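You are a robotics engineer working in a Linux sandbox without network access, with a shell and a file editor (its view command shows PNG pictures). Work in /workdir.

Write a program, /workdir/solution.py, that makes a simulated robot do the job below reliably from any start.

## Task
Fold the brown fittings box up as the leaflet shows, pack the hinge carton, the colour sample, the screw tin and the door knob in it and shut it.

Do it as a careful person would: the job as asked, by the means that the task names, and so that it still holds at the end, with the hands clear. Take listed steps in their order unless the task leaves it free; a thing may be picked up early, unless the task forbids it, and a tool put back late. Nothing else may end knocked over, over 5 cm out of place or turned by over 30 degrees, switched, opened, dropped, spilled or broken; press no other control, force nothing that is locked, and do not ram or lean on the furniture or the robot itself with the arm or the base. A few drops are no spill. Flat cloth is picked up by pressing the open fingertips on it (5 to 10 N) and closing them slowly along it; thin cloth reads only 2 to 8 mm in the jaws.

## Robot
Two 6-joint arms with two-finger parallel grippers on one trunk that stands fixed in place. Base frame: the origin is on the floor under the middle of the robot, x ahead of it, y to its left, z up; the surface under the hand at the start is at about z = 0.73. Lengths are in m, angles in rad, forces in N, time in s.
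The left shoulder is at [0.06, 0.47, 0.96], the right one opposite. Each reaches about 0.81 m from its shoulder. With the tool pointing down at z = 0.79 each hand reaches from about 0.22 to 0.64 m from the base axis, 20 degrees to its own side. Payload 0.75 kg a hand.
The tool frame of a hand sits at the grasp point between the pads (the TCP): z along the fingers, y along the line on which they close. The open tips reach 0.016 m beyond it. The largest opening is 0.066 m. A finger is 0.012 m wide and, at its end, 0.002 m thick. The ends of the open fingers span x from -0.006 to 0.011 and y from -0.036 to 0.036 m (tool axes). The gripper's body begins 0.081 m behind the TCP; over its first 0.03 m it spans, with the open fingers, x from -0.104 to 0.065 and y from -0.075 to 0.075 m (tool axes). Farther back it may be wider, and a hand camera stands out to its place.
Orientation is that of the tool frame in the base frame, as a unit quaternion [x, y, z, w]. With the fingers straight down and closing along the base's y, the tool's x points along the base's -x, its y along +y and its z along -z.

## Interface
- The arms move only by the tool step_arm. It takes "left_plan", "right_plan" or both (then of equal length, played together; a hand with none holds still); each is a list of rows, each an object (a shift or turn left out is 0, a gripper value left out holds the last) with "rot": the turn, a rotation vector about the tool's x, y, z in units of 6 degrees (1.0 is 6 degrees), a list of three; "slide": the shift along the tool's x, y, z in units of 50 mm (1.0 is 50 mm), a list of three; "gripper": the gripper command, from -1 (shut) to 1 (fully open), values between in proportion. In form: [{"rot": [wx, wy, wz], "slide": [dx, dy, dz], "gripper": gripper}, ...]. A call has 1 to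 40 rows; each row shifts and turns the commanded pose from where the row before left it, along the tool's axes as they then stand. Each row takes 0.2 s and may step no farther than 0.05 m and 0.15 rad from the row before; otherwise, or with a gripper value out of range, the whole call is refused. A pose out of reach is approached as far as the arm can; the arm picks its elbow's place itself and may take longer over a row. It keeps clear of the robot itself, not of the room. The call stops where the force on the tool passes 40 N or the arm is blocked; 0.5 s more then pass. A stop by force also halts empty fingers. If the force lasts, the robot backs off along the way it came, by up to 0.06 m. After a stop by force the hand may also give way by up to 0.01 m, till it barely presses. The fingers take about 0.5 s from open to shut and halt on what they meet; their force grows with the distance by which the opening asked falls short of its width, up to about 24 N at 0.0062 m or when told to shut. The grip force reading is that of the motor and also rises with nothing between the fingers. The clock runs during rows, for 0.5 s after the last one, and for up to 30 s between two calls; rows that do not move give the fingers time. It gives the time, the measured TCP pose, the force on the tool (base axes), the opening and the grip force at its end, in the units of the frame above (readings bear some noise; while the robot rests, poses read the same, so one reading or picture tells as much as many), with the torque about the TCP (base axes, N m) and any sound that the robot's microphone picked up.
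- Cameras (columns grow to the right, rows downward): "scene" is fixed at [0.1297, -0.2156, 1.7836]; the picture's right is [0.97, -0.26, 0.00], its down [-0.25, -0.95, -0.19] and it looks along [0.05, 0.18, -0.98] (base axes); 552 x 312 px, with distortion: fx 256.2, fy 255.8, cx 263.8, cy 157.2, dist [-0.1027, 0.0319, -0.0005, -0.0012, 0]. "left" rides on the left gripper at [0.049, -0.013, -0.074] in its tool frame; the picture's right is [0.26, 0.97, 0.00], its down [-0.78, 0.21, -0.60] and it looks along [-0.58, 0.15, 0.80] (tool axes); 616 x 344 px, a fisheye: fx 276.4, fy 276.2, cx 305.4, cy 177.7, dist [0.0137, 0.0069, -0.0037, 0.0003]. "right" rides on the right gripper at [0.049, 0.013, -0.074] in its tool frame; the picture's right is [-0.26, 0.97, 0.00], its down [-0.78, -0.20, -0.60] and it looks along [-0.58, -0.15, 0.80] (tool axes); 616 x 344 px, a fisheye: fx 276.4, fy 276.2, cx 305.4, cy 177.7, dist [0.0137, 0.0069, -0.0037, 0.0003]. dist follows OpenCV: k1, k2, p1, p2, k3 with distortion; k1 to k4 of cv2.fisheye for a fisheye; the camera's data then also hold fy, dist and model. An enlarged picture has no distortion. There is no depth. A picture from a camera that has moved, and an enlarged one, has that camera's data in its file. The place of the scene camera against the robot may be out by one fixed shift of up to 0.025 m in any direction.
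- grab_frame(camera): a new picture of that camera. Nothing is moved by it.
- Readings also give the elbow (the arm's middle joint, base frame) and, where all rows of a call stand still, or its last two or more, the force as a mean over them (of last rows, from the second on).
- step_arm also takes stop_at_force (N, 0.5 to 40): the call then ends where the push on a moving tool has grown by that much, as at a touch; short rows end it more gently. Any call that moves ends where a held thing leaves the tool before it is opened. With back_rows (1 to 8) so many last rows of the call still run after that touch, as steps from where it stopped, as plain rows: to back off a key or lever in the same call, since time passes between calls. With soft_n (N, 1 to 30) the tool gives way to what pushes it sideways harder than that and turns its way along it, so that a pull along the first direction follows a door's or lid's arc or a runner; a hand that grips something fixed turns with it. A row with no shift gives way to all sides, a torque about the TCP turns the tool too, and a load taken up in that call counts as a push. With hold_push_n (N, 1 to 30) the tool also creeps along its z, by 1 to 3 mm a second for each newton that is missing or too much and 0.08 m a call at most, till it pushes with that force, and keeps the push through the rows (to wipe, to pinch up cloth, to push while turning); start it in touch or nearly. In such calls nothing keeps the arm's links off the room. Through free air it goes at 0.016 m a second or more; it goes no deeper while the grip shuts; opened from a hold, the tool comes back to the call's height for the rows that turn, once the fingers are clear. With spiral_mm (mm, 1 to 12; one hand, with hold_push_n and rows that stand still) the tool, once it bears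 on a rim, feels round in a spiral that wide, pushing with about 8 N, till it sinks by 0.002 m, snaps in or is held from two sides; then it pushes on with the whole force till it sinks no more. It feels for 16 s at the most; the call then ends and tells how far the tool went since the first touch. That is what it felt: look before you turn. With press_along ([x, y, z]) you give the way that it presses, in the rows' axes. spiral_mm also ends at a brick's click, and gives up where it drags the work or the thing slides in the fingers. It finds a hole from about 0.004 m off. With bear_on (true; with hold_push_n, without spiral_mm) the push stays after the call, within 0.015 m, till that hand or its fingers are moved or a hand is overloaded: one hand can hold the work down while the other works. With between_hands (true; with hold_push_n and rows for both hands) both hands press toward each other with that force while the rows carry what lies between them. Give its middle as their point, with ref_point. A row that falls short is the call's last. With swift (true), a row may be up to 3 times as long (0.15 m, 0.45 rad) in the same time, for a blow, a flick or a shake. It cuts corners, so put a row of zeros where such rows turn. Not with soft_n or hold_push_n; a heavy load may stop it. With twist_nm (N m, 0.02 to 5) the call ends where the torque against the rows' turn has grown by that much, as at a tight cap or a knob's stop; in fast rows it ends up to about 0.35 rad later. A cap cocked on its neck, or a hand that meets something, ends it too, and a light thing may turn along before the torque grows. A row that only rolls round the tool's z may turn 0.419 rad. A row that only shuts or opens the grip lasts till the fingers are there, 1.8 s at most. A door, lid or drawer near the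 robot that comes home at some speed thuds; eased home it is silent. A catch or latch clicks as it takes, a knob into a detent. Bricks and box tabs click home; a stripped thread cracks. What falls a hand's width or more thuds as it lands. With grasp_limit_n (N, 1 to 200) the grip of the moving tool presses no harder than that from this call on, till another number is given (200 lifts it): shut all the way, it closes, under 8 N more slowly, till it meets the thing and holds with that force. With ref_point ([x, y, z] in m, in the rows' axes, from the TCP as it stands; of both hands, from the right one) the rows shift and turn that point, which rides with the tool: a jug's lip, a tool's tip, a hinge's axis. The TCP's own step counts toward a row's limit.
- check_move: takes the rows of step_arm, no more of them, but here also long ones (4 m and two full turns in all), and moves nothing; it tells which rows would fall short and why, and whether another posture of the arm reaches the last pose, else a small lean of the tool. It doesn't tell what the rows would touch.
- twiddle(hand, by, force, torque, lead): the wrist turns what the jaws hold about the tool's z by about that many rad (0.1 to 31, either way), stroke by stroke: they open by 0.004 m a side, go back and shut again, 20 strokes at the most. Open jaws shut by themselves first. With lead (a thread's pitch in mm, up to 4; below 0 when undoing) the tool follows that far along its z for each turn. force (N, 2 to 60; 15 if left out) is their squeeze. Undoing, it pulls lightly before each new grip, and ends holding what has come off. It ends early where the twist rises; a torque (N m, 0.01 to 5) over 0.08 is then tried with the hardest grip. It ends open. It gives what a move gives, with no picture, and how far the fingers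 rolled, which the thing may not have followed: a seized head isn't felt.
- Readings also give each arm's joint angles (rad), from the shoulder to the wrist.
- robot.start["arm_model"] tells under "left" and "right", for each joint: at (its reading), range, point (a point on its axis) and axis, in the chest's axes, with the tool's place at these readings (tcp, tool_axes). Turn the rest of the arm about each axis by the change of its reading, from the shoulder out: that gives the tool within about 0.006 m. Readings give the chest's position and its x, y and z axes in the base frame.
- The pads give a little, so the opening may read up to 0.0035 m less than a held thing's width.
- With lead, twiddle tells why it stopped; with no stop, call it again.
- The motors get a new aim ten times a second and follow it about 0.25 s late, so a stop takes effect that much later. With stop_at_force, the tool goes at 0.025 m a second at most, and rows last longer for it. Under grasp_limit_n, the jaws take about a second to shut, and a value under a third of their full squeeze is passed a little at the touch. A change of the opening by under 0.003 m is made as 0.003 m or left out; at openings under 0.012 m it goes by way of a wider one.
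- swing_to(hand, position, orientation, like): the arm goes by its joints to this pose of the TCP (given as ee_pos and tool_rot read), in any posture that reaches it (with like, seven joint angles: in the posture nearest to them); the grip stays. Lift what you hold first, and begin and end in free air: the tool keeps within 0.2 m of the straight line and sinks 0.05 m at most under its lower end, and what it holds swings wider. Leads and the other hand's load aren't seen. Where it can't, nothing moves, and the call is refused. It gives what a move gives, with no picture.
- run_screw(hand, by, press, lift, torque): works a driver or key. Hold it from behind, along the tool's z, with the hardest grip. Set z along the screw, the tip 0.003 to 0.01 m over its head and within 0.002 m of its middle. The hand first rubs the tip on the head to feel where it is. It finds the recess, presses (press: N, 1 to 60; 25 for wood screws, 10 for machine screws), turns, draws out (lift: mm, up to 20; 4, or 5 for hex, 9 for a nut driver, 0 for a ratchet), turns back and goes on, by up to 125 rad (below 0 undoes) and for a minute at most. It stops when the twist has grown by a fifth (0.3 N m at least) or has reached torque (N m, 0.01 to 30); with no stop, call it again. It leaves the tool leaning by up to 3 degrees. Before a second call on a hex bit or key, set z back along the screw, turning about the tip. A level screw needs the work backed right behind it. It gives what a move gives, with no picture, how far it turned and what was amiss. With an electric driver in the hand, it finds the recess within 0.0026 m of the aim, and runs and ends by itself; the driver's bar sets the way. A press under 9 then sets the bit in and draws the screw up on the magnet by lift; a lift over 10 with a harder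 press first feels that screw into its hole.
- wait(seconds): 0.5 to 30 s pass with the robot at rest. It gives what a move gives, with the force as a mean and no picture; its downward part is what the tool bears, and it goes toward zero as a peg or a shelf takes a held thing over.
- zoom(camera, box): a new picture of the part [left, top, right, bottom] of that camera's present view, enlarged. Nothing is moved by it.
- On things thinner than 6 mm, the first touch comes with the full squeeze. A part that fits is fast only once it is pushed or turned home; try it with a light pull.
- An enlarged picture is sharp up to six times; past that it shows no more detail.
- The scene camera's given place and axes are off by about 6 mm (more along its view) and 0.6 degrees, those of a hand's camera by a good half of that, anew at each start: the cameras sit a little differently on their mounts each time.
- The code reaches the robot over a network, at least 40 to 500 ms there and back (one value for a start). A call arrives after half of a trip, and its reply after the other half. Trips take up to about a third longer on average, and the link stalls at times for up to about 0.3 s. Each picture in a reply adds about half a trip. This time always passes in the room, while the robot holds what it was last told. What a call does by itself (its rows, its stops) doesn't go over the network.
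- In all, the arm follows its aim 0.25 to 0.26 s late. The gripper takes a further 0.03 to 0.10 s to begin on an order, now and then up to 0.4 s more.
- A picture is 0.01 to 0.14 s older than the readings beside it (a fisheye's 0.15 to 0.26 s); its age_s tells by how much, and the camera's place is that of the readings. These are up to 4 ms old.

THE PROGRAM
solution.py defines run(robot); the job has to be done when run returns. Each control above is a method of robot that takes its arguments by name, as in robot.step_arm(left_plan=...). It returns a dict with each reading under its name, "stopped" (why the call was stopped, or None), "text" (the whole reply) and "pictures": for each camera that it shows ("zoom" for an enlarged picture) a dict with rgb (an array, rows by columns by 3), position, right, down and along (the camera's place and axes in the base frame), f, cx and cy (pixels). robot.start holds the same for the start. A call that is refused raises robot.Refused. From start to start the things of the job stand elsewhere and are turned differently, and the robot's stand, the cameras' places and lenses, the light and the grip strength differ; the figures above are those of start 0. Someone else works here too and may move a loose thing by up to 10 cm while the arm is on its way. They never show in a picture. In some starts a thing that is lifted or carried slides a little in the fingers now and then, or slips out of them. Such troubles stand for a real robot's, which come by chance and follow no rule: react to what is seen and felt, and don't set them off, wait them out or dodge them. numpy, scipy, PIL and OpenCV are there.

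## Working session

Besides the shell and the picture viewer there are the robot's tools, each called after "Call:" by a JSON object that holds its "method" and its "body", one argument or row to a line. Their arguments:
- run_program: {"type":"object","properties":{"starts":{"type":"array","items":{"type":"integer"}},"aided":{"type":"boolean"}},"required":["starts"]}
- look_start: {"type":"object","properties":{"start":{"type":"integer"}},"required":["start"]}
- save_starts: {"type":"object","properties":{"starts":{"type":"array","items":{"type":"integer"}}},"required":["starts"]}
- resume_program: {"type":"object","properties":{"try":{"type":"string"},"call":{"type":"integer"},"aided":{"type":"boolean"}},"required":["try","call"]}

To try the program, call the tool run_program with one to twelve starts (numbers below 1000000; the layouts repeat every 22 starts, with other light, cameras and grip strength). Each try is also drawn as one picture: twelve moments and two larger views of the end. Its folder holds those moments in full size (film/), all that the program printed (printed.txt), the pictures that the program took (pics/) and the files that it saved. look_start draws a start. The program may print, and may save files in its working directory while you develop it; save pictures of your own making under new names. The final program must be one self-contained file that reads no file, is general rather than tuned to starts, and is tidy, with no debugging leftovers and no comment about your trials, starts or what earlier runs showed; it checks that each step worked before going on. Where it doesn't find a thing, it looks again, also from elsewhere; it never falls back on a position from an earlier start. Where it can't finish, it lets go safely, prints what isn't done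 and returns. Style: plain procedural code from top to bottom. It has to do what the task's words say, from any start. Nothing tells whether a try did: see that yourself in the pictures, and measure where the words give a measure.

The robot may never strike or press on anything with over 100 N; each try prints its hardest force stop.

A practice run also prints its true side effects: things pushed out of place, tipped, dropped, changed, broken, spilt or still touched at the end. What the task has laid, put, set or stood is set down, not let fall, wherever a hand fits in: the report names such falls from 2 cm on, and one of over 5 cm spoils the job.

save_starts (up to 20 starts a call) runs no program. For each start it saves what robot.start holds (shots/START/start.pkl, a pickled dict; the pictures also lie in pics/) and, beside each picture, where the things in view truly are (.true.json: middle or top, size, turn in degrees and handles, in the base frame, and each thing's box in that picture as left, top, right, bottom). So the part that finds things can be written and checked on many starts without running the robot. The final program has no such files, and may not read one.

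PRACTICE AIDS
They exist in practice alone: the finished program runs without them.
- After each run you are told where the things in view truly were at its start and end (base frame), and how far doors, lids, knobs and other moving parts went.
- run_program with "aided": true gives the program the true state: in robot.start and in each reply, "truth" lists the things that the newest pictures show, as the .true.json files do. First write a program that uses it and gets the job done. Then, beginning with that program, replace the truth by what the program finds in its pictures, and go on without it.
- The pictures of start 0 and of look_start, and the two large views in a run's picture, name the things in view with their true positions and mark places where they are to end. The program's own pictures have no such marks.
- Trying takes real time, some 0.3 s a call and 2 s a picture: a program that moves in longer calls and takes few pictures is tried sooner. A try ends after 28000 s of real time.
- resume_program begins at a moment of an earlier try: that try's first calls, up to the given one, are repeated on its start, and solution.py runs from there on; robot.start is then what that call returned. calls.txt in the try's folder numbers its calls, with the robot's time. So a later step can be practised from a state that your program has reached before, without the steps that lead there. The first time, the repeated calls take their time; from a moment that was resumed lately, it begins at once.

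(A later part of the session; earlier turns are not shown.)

```bash
cd /workdir; cat src/4_survey.py src/5_handle.py
```

```text
# ---------------------------------------------------------------- finding the box and calibrating

WORK_MIDDLE = np.array([440.0, 0.0, TABLE])

# Where each hand looks at its own end of the blank: u, v toward that end, distance, tilt, sway and twist.
CALIBRATION_VIEWS = ((0, 10, 330, 0, 5, 0), (-60, 30, 230, -10, -12, -60), (-50, 30, 230, 10, 0, -135),
                     (70, 30, 210, 20, 25, -70), (-20, 50, 200, 15, 45, 20), (70, 30, 220, 20, 15, 80),
                     (-60, 30, 210, 0, 10, 125), (-80, 40, 200, -15, 30, 40))


def begin(robot):
    ROBOT.update(link=robot, reading=robot.start, clicks=0)
    CAMERA["scene"] = {"error": np.zeros(6)}
    BOX.clear()
    PLACES.clear()
    for hand in HANDS:
        ARM[hand] = {"offsets": np.zeros(6)}
        restart_from_here(hand, OPEN)
        tool, camera = actual(hand), given_camera(robot.start["pictures"][hand])
        CAMERA[hand] = {"mount": Pose(tool.R.T @ (camera.p - tool.p), tool.R.T @ camera.R)}


def stand_aside(choice=0):
    """Takes both hands back to where they hide least from the scene camera, or to the next best place."""
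    eye = given_camera(ROBOT["link"].start["pictures"]["scene"]).p

    def hiding(hand, pose):
        view = {"position": eye, "spheres": arm_spheres(hand, inverse(hand, pose), OPEN)}
        return round(behind_robot(view, plane_grid(WORK_MIDDLE, 260, 20)).mean(), 1)

    ways = {}
    for hand in HANDS:
        points = np.array([(70.0, 190, 1010), (200, 480, 1010)]) * (1, side_of(hand), 1)
        poses = [Pose(point, natural(hand, point), OPEN) for point in points]
        ways[hand] = route(hand, sorted(poses, key=lambda pose: hiding(hand, pose))[choice], 260)
    move(ways)


def in_sight(distance):
    """The point of the tool's frame, at a distance from the hand's camera, that the fingers do not hide."""
    return np.array([49 - 0.36 * distance, 0, distance - 74])


def align_scene_camera(picture):
    """Corrects the scene camera so that it shows the blank where BOX has it."""
    given = given_camera(ROBOT["link"].start["pictures"]["scene"])
    fit_model([picture], dict(BOX), NAMES, {}, (20, 12, 8, 5, 3, 2), (0.01, 0.01, 0.01), (15, 0.6))
    CAMERA["scene"]["error"] = np.array([*(picture["position"] - given.p),
                                         *rotation_vector(picture["axes"] @ given.R.T)])


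def find_blank():
    """Finds the flat blank with the scene camera."""
    for choice in (0, 1, 0):
        stand_aside(choice)
        box = {"centre": WORK_MIDDLE, "heading": 1.0, "angles": dict.fromkeys(NAMES[1:], 0.0)}
        box = search_box(zoom_on(WORK_MIDDLE + np.outer((1, -1), 330 * V), 260), box, 300, range(0, 360, 3))
        picture = zoom_on(np.vstack(outlines(box)), 45)
        try:
            learn_colours(picture, box)
        except RuntimeError:
            continue
        fit_model([picture], box, NAMES, {}, (20, 12, 8, 5, 3), (30, 30, 5), (10, 0.3))
        if matches([picture], box, NAMES):
            BOX.update(box)
            return align_scene_camera(picture)
    raise RuntimeError("the flat box is not to be found")


def sighting(hand, first):
    """The hand camera's pose against the blank as its picture shows it, with a weighting. None if unclear."""
    picture, box = take(hand), dict(BOX)
    if first:
        box = search_box(picture, box, 70, range(-8, 9, 2))
        learn_colours(picture, box)
    information = fit_model([picture], box, NAMES, {}, (30, 20, 12, 8, 5, 3, 2), (0.01, 0.01, 0.01), (15, 3))
    if not matches([picture], box, NAMES):
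        return None
    covariance = np.linalg.inv(information[3:, 3:]) + np.diag(np.repeat((0.5, 0.12), 3) ** 2)
    back = turn(UP, -box["heading"])
    return (hand, picture["joints"], Pose(back @ (picture["position"] - box["centre"]), back @ picture["axes"]),
            np.linalg.cholesky(np.linalg.inv(covariance)).T)


def adjust_arms(sightings, box, mounts):
    """Finds the joint offsets, camera mounts and place of the blank that best explain the sightings."""
    play = np.array([20, 20, 2] + ([0.015, 0.01, 0.015, 0.035, 0.035, 0.035] + [3] * 3 + [0.35] * 3) * 2)

    def unpacked(x):
        values = dict(zip(HANDS, (x * play)[3:].reshape(2, 12)))
        return (box["centre"] + (*(x * play)[:2], 0), box["heading"] + x[2] * play[2],
                {hand: (y[:6], Pose(mounts[hand].p + y[6:9], rotation(y[9:]) @ mounts[hand].R))
                 for hand, y in values.items()})

    def misfit(x):
        centre, heading, arms = unpacked(x)
        errors, ahead = [x], turn(UP, heading)
        for hand, q, seen, weighting in sightings:
            camera = hand_camera(hand, q, *arms[hand])
            error = weighting @ (*(camera.p - centre - ahead @ seen.p), *rotation_vector(camera.R @ (ahead @ seen.R).T))
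            errors.append(error / (1 + error @ error / 25) ** 0.35)
        return np.concatenate(errors)

    centre, heading, arms = unpacked(least_squares(misfit, np.zeros(len(play)), ftol=1e-5).x)
    BOX.update(centre=centre, heading=heading)
    for hand, (offsets, mount) in arms.items():
        q = ARM[hand]["q"] + offsets - ARM[hand]["offsets"]
        ARM[hand].update(offsets=offsets, q=q, aim=forward(hand, q)._replace(width=aim(hand).width))
        CAMERA[hand]["mount"] = mount


def calibration_pose(hand, u, v, distance, tilt, sway, twist):
    target = from_box((u, 110 + v if end_of(hand) > 0 else -230 - v, 0))
    R = natural(hand, target) @ turn(V, -tilt) @ turn(U, sway * side_of(hand)) @ turn(UP, twist * side_of(hand))
    return raised(hand, Pose(target - R @ in_sight(distance), R, OPEN), 80)


def calibrate():
    """Learns from views of the flat blank how far the arms and cameras lie from where they are read."""
    mounts = {hand: CAMERA[hand]["mount"] for hand in HANDS}
    for _ in range(3):
        find_blank()
        box, sightings = dict(BOX), []
        for view in CALIBRATION_VIEWS:
            poses = {hand: calibration_pose(hand, *view) for hand in HANDS}
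            poses = {hand: pose for hand, pose in poses.items() if awkwardness(hand, pose) < 1}
            if poses:
                move({hand: route(hand, pose, 80) for hand, pose in poses.items()}, still=2)
                seen = [sighting(hand, all(s[0] != hand for s in sightings)) for hand in poses]
                sightings += filter(None, seen)
                adjust_arms(sightings, box, mounts)
        stand_aside()
        picture = zoom_on(np.vstack(outlines(box)), 45)
        if matches([picture], box, NAMES) and all(sum(s[0] == hand for s in sightings) >= 5 for hand in HANDS):
            ahead = turn(UP, BOX["heading"] - box["heading"])
            picture.update(position=BOX["centre"] + ahead @ (picture["position"] - box["centre"]),
                           axes=ahead @ picture["axes"])
            return align_scene_camera(picture)
    raise RuntimeError("the cameras and arms cannot be brought to agree")


# ---------------------------------------------------------------- finding the things to pack

# Size, colour, gripping force, and the place in the box: away from the robot and toward its left.
Item = namedtuple("Item", "size colour force place")
ITEMS = {"hinge carton": Item((82, 46, 23), "blue", 10, (36, -25)),
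         "colour sample": Item((66, 44, 18), "black", 10, (-36, -32)),
         "screw tin": Item((43, 43, 21), "red", 12, (-36, 36)),
         "door knob": Item((30, 30, 23), "brass", 12, (36, 42))}

# Where a thing is, and its length, width and height as it rests there.
Place = namedtuple("Place", "centre heading size")


def is_round(size):
    return size[0] == size[1]


def ways_to_rest(name):
    """The sizes of a thing that lies flat and, unless it is round, that stands on its edge or on its end."""
    long, wide, high = flat = ITEMS[name].size
    return [flat] if is_round(flat) else [flat, (long, high, wide), (wide, high, long)]


def footprint(centre, heading, size):
    if is_round(size):
        return centre + np.array([level(a) for a in range(0, 360, 20)]) * size[0] / 2
    corners = np.array([(1, 1, 0), (-1, 1, 0), (-1, -1, 0), (1, -1, 0)]) * size / 2
    return centre + corners @ turn(UP, -heading)


def likeness(colours, kind):
    """From 0 to 1, how far each of the colours is of the kind."""
    red, green, blue = cv2.split(colours)
    warm, yellow = (red - green) / (red + green + 8), (green - blue) / (green + blue + 8)
    cold = (blue - red) / (blue + red + 8)
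    light = np.log(colours.mean(2) + 8)
    measure = {"blue": (cold - 0.08) / 0.12, "red": (warm - yellow - 0.08) / 0.1, "brass": (yellow - warm - 0.18) / 0.1,
               "black": np.minimum((np.percentile(light, 75) - light - 0.2) / 0.25, (0.2 - np.abs(cold)) / 0.06)}
    return np.clip(measure[kind], 0, 1)


def search_item(picture, name, size, middle, radius, cell):
    """How well a thing matches the picture at its best within a radius of a point, and its place there."""
    middle, window = np.array([*middle[:2], TABLE + size[2] / 2]), 75
    grid = plane_grid(middle, radius + window, cell)
    like = likeness(sampled(picture["colour"], project(picture, grid)), ITEMS[name].colour)
    allowed = (length(grid - middle) <= radius) & (grid[..., 0] > 190) & ~behind_robot(picture, grid)
    best = -1.0, Place(middle, 0.0, size)
    for heading in [0] if is_round(size) else np.arange(0, 180, 3 * cell):
        layers = [footprint(middle + UP * size[2] * t, heading, size) for t in np.linspace(-0.5, 0.5, 9)]
        mask = shadow_mask(picture, layers, middle, window, cell)
        rim = mask & grown(1 - mask, 9 / cell)
        score = mean_under(like, rim) - mean_under(like, grown(mask, 9 / cell) - mask)
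        if ITEMS[name].colour == "black":  # it bears a white label
            label = shadow_mask(picture, [middle + (layers[-1] - middle) * (0.35, 0.35, 1)], middle, window, cell)
            score -= 0.3 * mean_under(like, label)
        score = np.where(allowed, score, -1)
        if score.max() > best[0]:
            best = score.max(), Place(grid.reshape(-1, 3)[score.argmax()], float(heading), size)
    return best


def spot_item(picture, name, middle, radius, fallen=False):
    """Notes in PLACES where the picture shows the thing, if it does. Unless it has fallen, it lies flat."""
    found = []
    for size in ways_to_rest(name) if fallen else [ITEMS[name].size]:
        rough = search_item(picture, name, size, middle, radius, 3)[1]
        found.append(search_item(picture, name, size, rough.centre, 12, 1))
    score, place = max(found, key=lambda match: match[0])
    seen = score > (0.2 if is_round(place.size) else 0.45)
    if seen:
        PLACES[name] = place
    return seen


def view_from_above(middle):
    """A picture from the nearer hand, held high over a place on the table."""
    hand = HANDS[int(middle[1] < 0)]
    R = natural(hand, middle)
    move({hand: route(hand, raised(hand, Pose(middle - R @ in_sight(400), R, OPEN), 260), 260)}, still=2)
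    return take(hand)


def survey(names):
    """Looks for things all over the table: with the scene camera, then from elsewhere with the hands'."""
    stand_aside()
    missing = list(names)
    for y in (300, -370, 0):
        middle = WORK_MIDDLE + y * V
        picture = zoom_on(middle[None], 300) if missing else None
        missing = [name for name in missing if not spot_item(picture, name, middle, 310)]
    for y, x in itertools.product((400, 150, -150, -450), (330, 550)):
        if missing:
            middle = np.array([x, y, TABLE])
            picture = view_from_above(middle)
            missing = [name for name in missing if not spot_item(picture, name, middle, 220)]
            stand_aside()
    if missing:
        raise RuntimeError(f"not to be found: {', '.join(missing)}")


# ---------------------------------------------------------------- carrying things

HAND_BLOCKS = np.array([[-120, -75, -145, 68, 75, -70], [-28, -63, -70, 28, 63, -35], [-15, -47, -35, 15, 47, 16]])
HANDS_ROOM = np.array([(-75, 350, 0), (-160, 60, 0), (-160, -60, 0), (160, -60, 0), (160, 60, 0), (110, 350, 0)])
FROM_ABOVE = {"position": WORK_MIDDLE + 1e6 * UP}


def work_place():
    """The box as it lies best for both hands."""
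    sign = np.sign(sin(BOX["heading"]))
    return {**BOX, "centre": np.array([392, 36 * sign, TABLE]), "heading": 92 * sign}


def on_the_way(goal, share):
    return {**BOX, "centre": BOX["centre"] + share * (goal["centre"] - BOX["centre"]),
            "heading": BOX["heading"] + share * wrapped(goal["heading"] - BOX["heading"])}


def room_left(points):
    """How far points lie from the part of the table that the box and the hands will sweep."""
    goal = work_place()
    polygons = [outline for share in np.linspace(0, 1, 15) for outline in outlines(on_the_way(goal, share))]
    mask = shadow_mask(FROM_ABOVE, polygons + [from_box(HANDS_ROOM, goal)], WORK_MIDDLE, 700, 5)
    cells = np.clip(np.round((points - WORK_MIDDLE)[..., :2] / 5 + 140), 0, 280).astype(int)
    return 5 * cv2.distanceTransform(1 - mask, cv2.DIST_L2, 5)[cells[..., 1], cells[..., 0]]


def half_size(name):
    return length(footprint(np.zeros(3), 0, ITEMS[name].size)).max()


def obstacles(name):
    """Points on the raised panels of the box and on the other things."""
    corners = [np.linspace(outline, np.roll(outline, 1, axis=0), 8).reshape(-1, 3) for outline in outlines(BOX)]
    points = np.vstack(corners + [footprint(*PLACES[thing]) for thing in PLACES if thing != name])
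    return points[points[:, 2] > TABLE + 8]


def crowding(pose, points):
    """Grows from 0 as the open hand comes near any of the points or the table, or reaches beyond the work."""
    local = ((points - pose.p) @ pose.R)[:, None]
    outside = np.maximum(HAND_BLOCKS[:, :3] - local, local - HAND_BLOCKS[:, 3:]).max(2)
    body = HAND_CORNERS @ pose.R.T + pose.p
    return (max(0, 15 - outside.min(initial=15)) / 8 + max(0, TABLE + 35 - body[:, 2].min()) / 4
            + max(0, body[:, 0].max() - 650) / 40)


def grasp_pose(centre, heading, tilt, floor=TABLE):
    """Jaws round a thing, closing across the heading and leaning along it."""
    R = frame(level(heading) * sin(tilt) - UP * cos(tilt), level(heading))
    return Pose(np.array([*centre[:2], floor + 4 + 6 * (abs(sin(tilt)) + cos(tilt))]) - 10 * R[:, 2], R)


def plan_carry(name, goal, goal_headings, floor, most_tilt):
    """The hand, its heading and tilt at the thing, and its pose at the goal that are least awkward."""
    centre, heading, size = PLACES[name]
    points, plans = obstacles(name), []
    for hand, tilt in itertools.product(HANDS, range(-most_tilt, most_tilt + 1, 5)):
        picks = {h: grasp_pose(centre, h, tilt) for h in heading + np.arange(0, 360, 20 if is_round(size) else 180)}
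        costs = {h: awkwardness(hand, pose) + crowding(pose, points) + abs(inverse(hand, pose)[5]) / 20
                 for h, pose in picks.items()}
        best = min(costs, key=costs.get)
        for pose in (grasp_pose(goal, h, tilt, floor) for h in goal_headings):
            cost = awkwardness(hand, pose) + abs(inverse(hand, pose)[5]) / 20 + abs(tilt) / 50
            plans.append((costs[best] + cost + (floor == TABLE) * crowding(pose, points), hand, best, tilt, pose))
    return min(plans, key=lambda plan: plan[0])[1:]


def free_height(hand):
    """The height at which a hand passes over its end of the box."""
    names = carried_by("back wall") if end_of(hand) < 0 else ["far side", "near side", "inner wall"]
    return 45 + max(outline[:, 2].max() - TABLE for name, outline in zip(NAMES, outlines(BOX)) if name in names)


def holds(hand, name):
    """Whether the jaws stand as wide as the thing. A round thing may be held any way up."""
    size = ITEMS[name].size
    return (10 if is_round(size) else size[1] - 7) < opening(hand) < size[1] + 5


def pick_up(name, hand, heading, tilt):
    """Comes down on the thing, looking on the way, and grips it. False if it has to be planned anew."""
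    for distance in (110, 45):
        before = PLACES[name]
        pose = within_reach(hand, backed(grasp_pose(before.centre, heading, tilt), distance))._replace(width=OPEN)
        move({hand: route(hand, pose, max(100, free_height(hand))) if distance > 100 else [pose]}, still=2)
        if not spot_item(take(hand), name, before.centre, 130):
            raise RuntimeError(f"the {name} is not where it was")
        turned = wrapped(PLACES[name].heading - before.heading, 180)
        if length(PLACES[name].centre - before.centre) > 25 or abs(turned) > 15:
            return False
        heading += turned
    pose = within_reach(hand, grasp_pose(PLACES[name].centre, heading, tilt))
    move({hand: [backed(pose, 26)]}, pace=15, grasp_limit_n=ITEMS[name].force)
    settle(hand)
    move({hand: [pose]}, pace=7)
    grip(hand, 0, closing=OPEN, still=6)
    if not holds(hand, name):
        raise RuntimeError(f"the {name} was missed")
    return True


def set_down(name, hand, pose):
    """Carries the thing to the pose, lets go of it there and looks whether it stays."""
    height = free_height(hand)
    way = route(hand, within_reach(hand, above(pose, 60)), height)
    for part in (way[:1], way[1:], [above(pose, 12)]):
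        move({hand: part}, pace=25, carrying=True)
        if not holds(hand, name):
            raise RuntimeError(f"the {name} slipped out of the fingers")
    settle(hand)
    move({hand: [pose._replace(force=-2 * UP)]}, pace=4, still=1)
    grip(hand, min(OPEN, opening(hand) + 11), closing=5)
    move({hand: [above(pose, 60), within_reach(hand, backed(pose, 110))._replace(width=OPEN)]}, pace=20, still=2)
    goal = pose.p + 10 * pose.R[:, 2]
    if not spot_item(take(hand), name, goal, 30):
        raise RuntimeError(f"the {name} is not where it was put")


def bare_table(picture, grid):
    """Where in the grid the picture shows nothing but the table."""
    pixels = project(picture, grid)
    light, brown = sampled(picture["light"], pixels), sampled(picture["brown"], pixels)
    bare = (np.abs(brown - CAMERA[picture["camera"]]["table"]) < 0.08) & (light > 0) & ~behind_robot(picture, grid)
    return bare & (np.abs(light - np.median(light[bare] if bare.any() else 0)) < 0.3)


def free_spot(name):
    """The nearest bare place for a thing that is within easy reach and out of the way of the work."""
    centre, size = PLACES[name].centre, half_size(name)
    others = [PLACES[thing].centre for thing in PLACES if thing != name]
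    middle = np.array([450, 330 * np.sign(centre[1]), TABLE])
    grid = plane_grid(middle, 260, 5)
    stand_aside()
    bare = bare_table(zoom_on(middle[None], 260), grid) | bare_table(view_from_above(middle), grid)
    bare |= length(grid - centre) < size + 15
    disc = np.uint8(length(plane_grid(np.zeros(3), size + 15, 5)) < size + 15)
    known = [point[1] for point in (*others, centre, *np.vstack(outlines(BOX)))]
    x, y = grid[..., 0], grid[..., 1]
    shortfalls = (size + 25 - room_left(grid), size + 65 - np.min([length(grid - p) for p in others], axis=0),
                  np.hypot(x - 60, np.abs(y) - 470) - 570, 3 * (min(345, centre[0]) - x), x - 590,
                  y - max(320, *known), min(-420, *known) - y, 100 * (0.95 - mean_under(np.float32(bare), disc)))
    cost = np.maximum(0, shortfalls).sum(0) + length(grid - centre) / 30
    return grid.reshape(-1, 3)[cost.argmin()]


def carry(name, hand, heading, tilt, pose):
    """Takes a thing to the pose and tells whether it did. If something is in the way there, it is put back."""
    if not pick_up(name, hand, heading, tilt):
        return False
    origin = aim(hand)
    try:
        set_down(name, hand, pose)
    except RuntimeError:
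        if aim(hand).width == 0:
            PLACES[name] = PLACES[name]._replace(centre=actual(hand).p)
            if holds(hand, name):
                set_down(name, hand, origin)
        raise
    move({hand: [raised(hand, aim(hand), 100)]})
    return True


def park(name, goal):
    carry(name, *plan_carry(name, goal, range(0, 360, 30), TABLE, 45))


def let_go():
    """Eases off, opens both hands a little where they are and lifts them clear."""
    for distance in (50, 20, 0):
        with contextlib.suppress(RuntimeError):
            move({hand: [aim(hand)._replace(force=NO_FORCE), above(actual(hand), 2)] for hand in HANDS}, pace=6)
            widths = {hand: min(OPEN, opening(hand) + 12) for hand in HANDS}
            move({hand: [aim(hand)._replace(width=width)] for hand, width in widths.items()}, closing=6, still=2)
            clear = {hand: within_reach(hand, backed(aim(hand), distance)) for hand in HANDS}
            return move({hand: [pose, raised(hand, pose, 120)] for hand, pose in clear.items()}, pace=15)


def recover(trouble):
    print(f"{trouble}; looking again")
    let_go()


def lay_flat(name):
    """Tips a thing that stands on its edge over, with shut fingertips against its top."""
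    centre, heading, (_, thin, high) = PLACES[name]
    points, plans = obstacles(name), []
    for hand, push, facing in itertools.product(HANDS, (heading + 90, heading - 90), (heading, heading + 180)):
        R, landing = frame(-UP, level(facing)), centre + (thin + high) / 2 * level(push)
        way = [within_reach(hand, Pose(centre + ahead * level(push) + (high / 2 + rise) * UP, R, 0))
               for ahead, rise in ((-thin / 2 - 20, 1), (-thin / 2 - 4, 1), (thin / 2 + 12, 11))]
        cost = sum(awkwardness(hand, pose) + crowding(pose, points) for pose in way)
        cost += length(landing - WORK_MIDDLE) / 100 - length(points - landing).min(initial=60) / 8
        plans.append((cost, hand, way))
    _, hand, way = min(plans, key=lambda plan: plan[0])
    move({hand: route(hand, above(way[0], 50), max(110, free_height(hand)))}, grasp_limit_n=FULL_GRIP)
    move({hand: way[:1]}, pace=15)
    settle(hand)
    move({hand: way[1:] + [above(way[-1], 20)]}, pace=5)


def retrieve(name):
    """Looks for a thing round the place where it was last known, then all over the table, and has it lie flat."""
    for _ in range(5):
        stand_aside()
        last = np.array([*PLACES[name].centre[:2], TABLE])
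        scene = zoom_on(last[None], 200)
        if not any(spot_item(picture, name, last, 150, fallen=True) for picture in (view_from_above(last), scene)):
            survey([name])
        if PLACES[name].size == ITEMS[name].size:
            return stand_aside()
        lay_flat(name)
    raise RuntimeError(f"the {name} does not come to lie flat")


def clear_the_way():
    """Sets aside whatever lies where the box is to be folded, as far as there is a better place for it."""
    for name in list(ITEMS) * 4:
        room = room_left(PLACES[name].centre)
        if room < half_size(name) + 12 and room_left(goal := free_spot(name)) > room + 8:
            try:
                park(name, goal)
            except RuntimeError as trouble:
                recover(trouble)
                retrieve(name)


# ---------------------------------------------------------------- keeping the box in place

def resting(hand):
    """Over the hand's end of the box, with its camera on it."""
    point = (-20, 235, 150) if end_of(hand) > 0 else (-20, -235, max(150, free_height(hand)))
    return at(point, upright(hand, 15), width=OPEN)


def rest(*hands):
    move({hand: route(hand, resting(hand), max(110, free_height(hand))) for hand in hands or HANDS}, still=2)


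def inspect(*groups):
    """Looks at the box with the hands at rest, and if that fails with them out of the way."""
    rest()
    try:
        look(*groups)
    except RuntimeError:
        stand_aside()
        look(*groups, hands=())
        rest()


def come_close(poses):
    """Brings the hands to their poses and looks whether the box still lies where it did."""
    before = from_box((0, 100, 0)), from_box((0, -100, 0))
    ways = {hand: route(hand, pose, max(100, free_height(hand))) for hand, pose in poses.items()}
    move(ways, still=2, grasp_limit_n=FULL_GRIP)
    look()
    if max(length(from_box((0, 100, 0)) - before[0]), length(from_box((0, -100, 0)) - before[1])) > 20:
        raise RuntimeError("the box has moved")


def out_of_place():
    goal = work_place()
    shift = goal["centre"] - BOX["centre"]
    play = 0.6 if is_tray() else 1
    return max(abs(shift[0] + 3) / 15, abs(shift[1]) / 22, abs(wrapped(goal["heading"] - BOX["heading"])) / 5) > play


def dragging(hand, goal, share, down=0, pull=0):
    """Shut fingertips on the base or the lid, so far along the box's way to the goal."""
    flat = 0, 40 if end_of(hand) > 0 else -215, CARD
    point, ahead = (from_box(flat, on_the_way(goal, share + t)) for t in (0, 0.01))
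    pose = within_reach(hand, Pose(point + 16 * UP, natural(hand, point), 0, pull * unit(ahead - point) - down * UP))
    return pose._replace(p=pose.p + UP * 6 * length(pose.R[:2, 2]))


def drag_blank(goal):
    """Slides the box to the goal under the fingertips of both hands."""
    come_close({hand: above(dragging(hand, goal, 0), 70) for hand in HANDS})
    first = {hand: dragging(hand, goal, 0) for hand in HANDS}
    move({hand: [above(pose, 10)] for hand, pose in first.items()})
    move({hand: [pose, pressing(pose, -12 * UP)] for hand, pose in first.items()}, pace=4, still=1)
    way = {hand: length(dragging(hand, goal, 1).p - pose.p) for hand, pose in first.items()}
    shares = steps(0, 1, int(max(way.values()) / 7) + 3)
    move({hand: [dragging(hand, goal, share, 12, min(8, way[hand])) for share in shares] for hand in HANDS}, still=2)
    move({hand: [actual(hand)._replace(force=-2 * UP)] for hand in HANDS}, still=1)
    move({hand: [above(aim(hand), 12)] for hand in HANDS}, pace=6)
    BOX.update(centre=goal["centre"], heading=goal["heading"])
    inspect()
```

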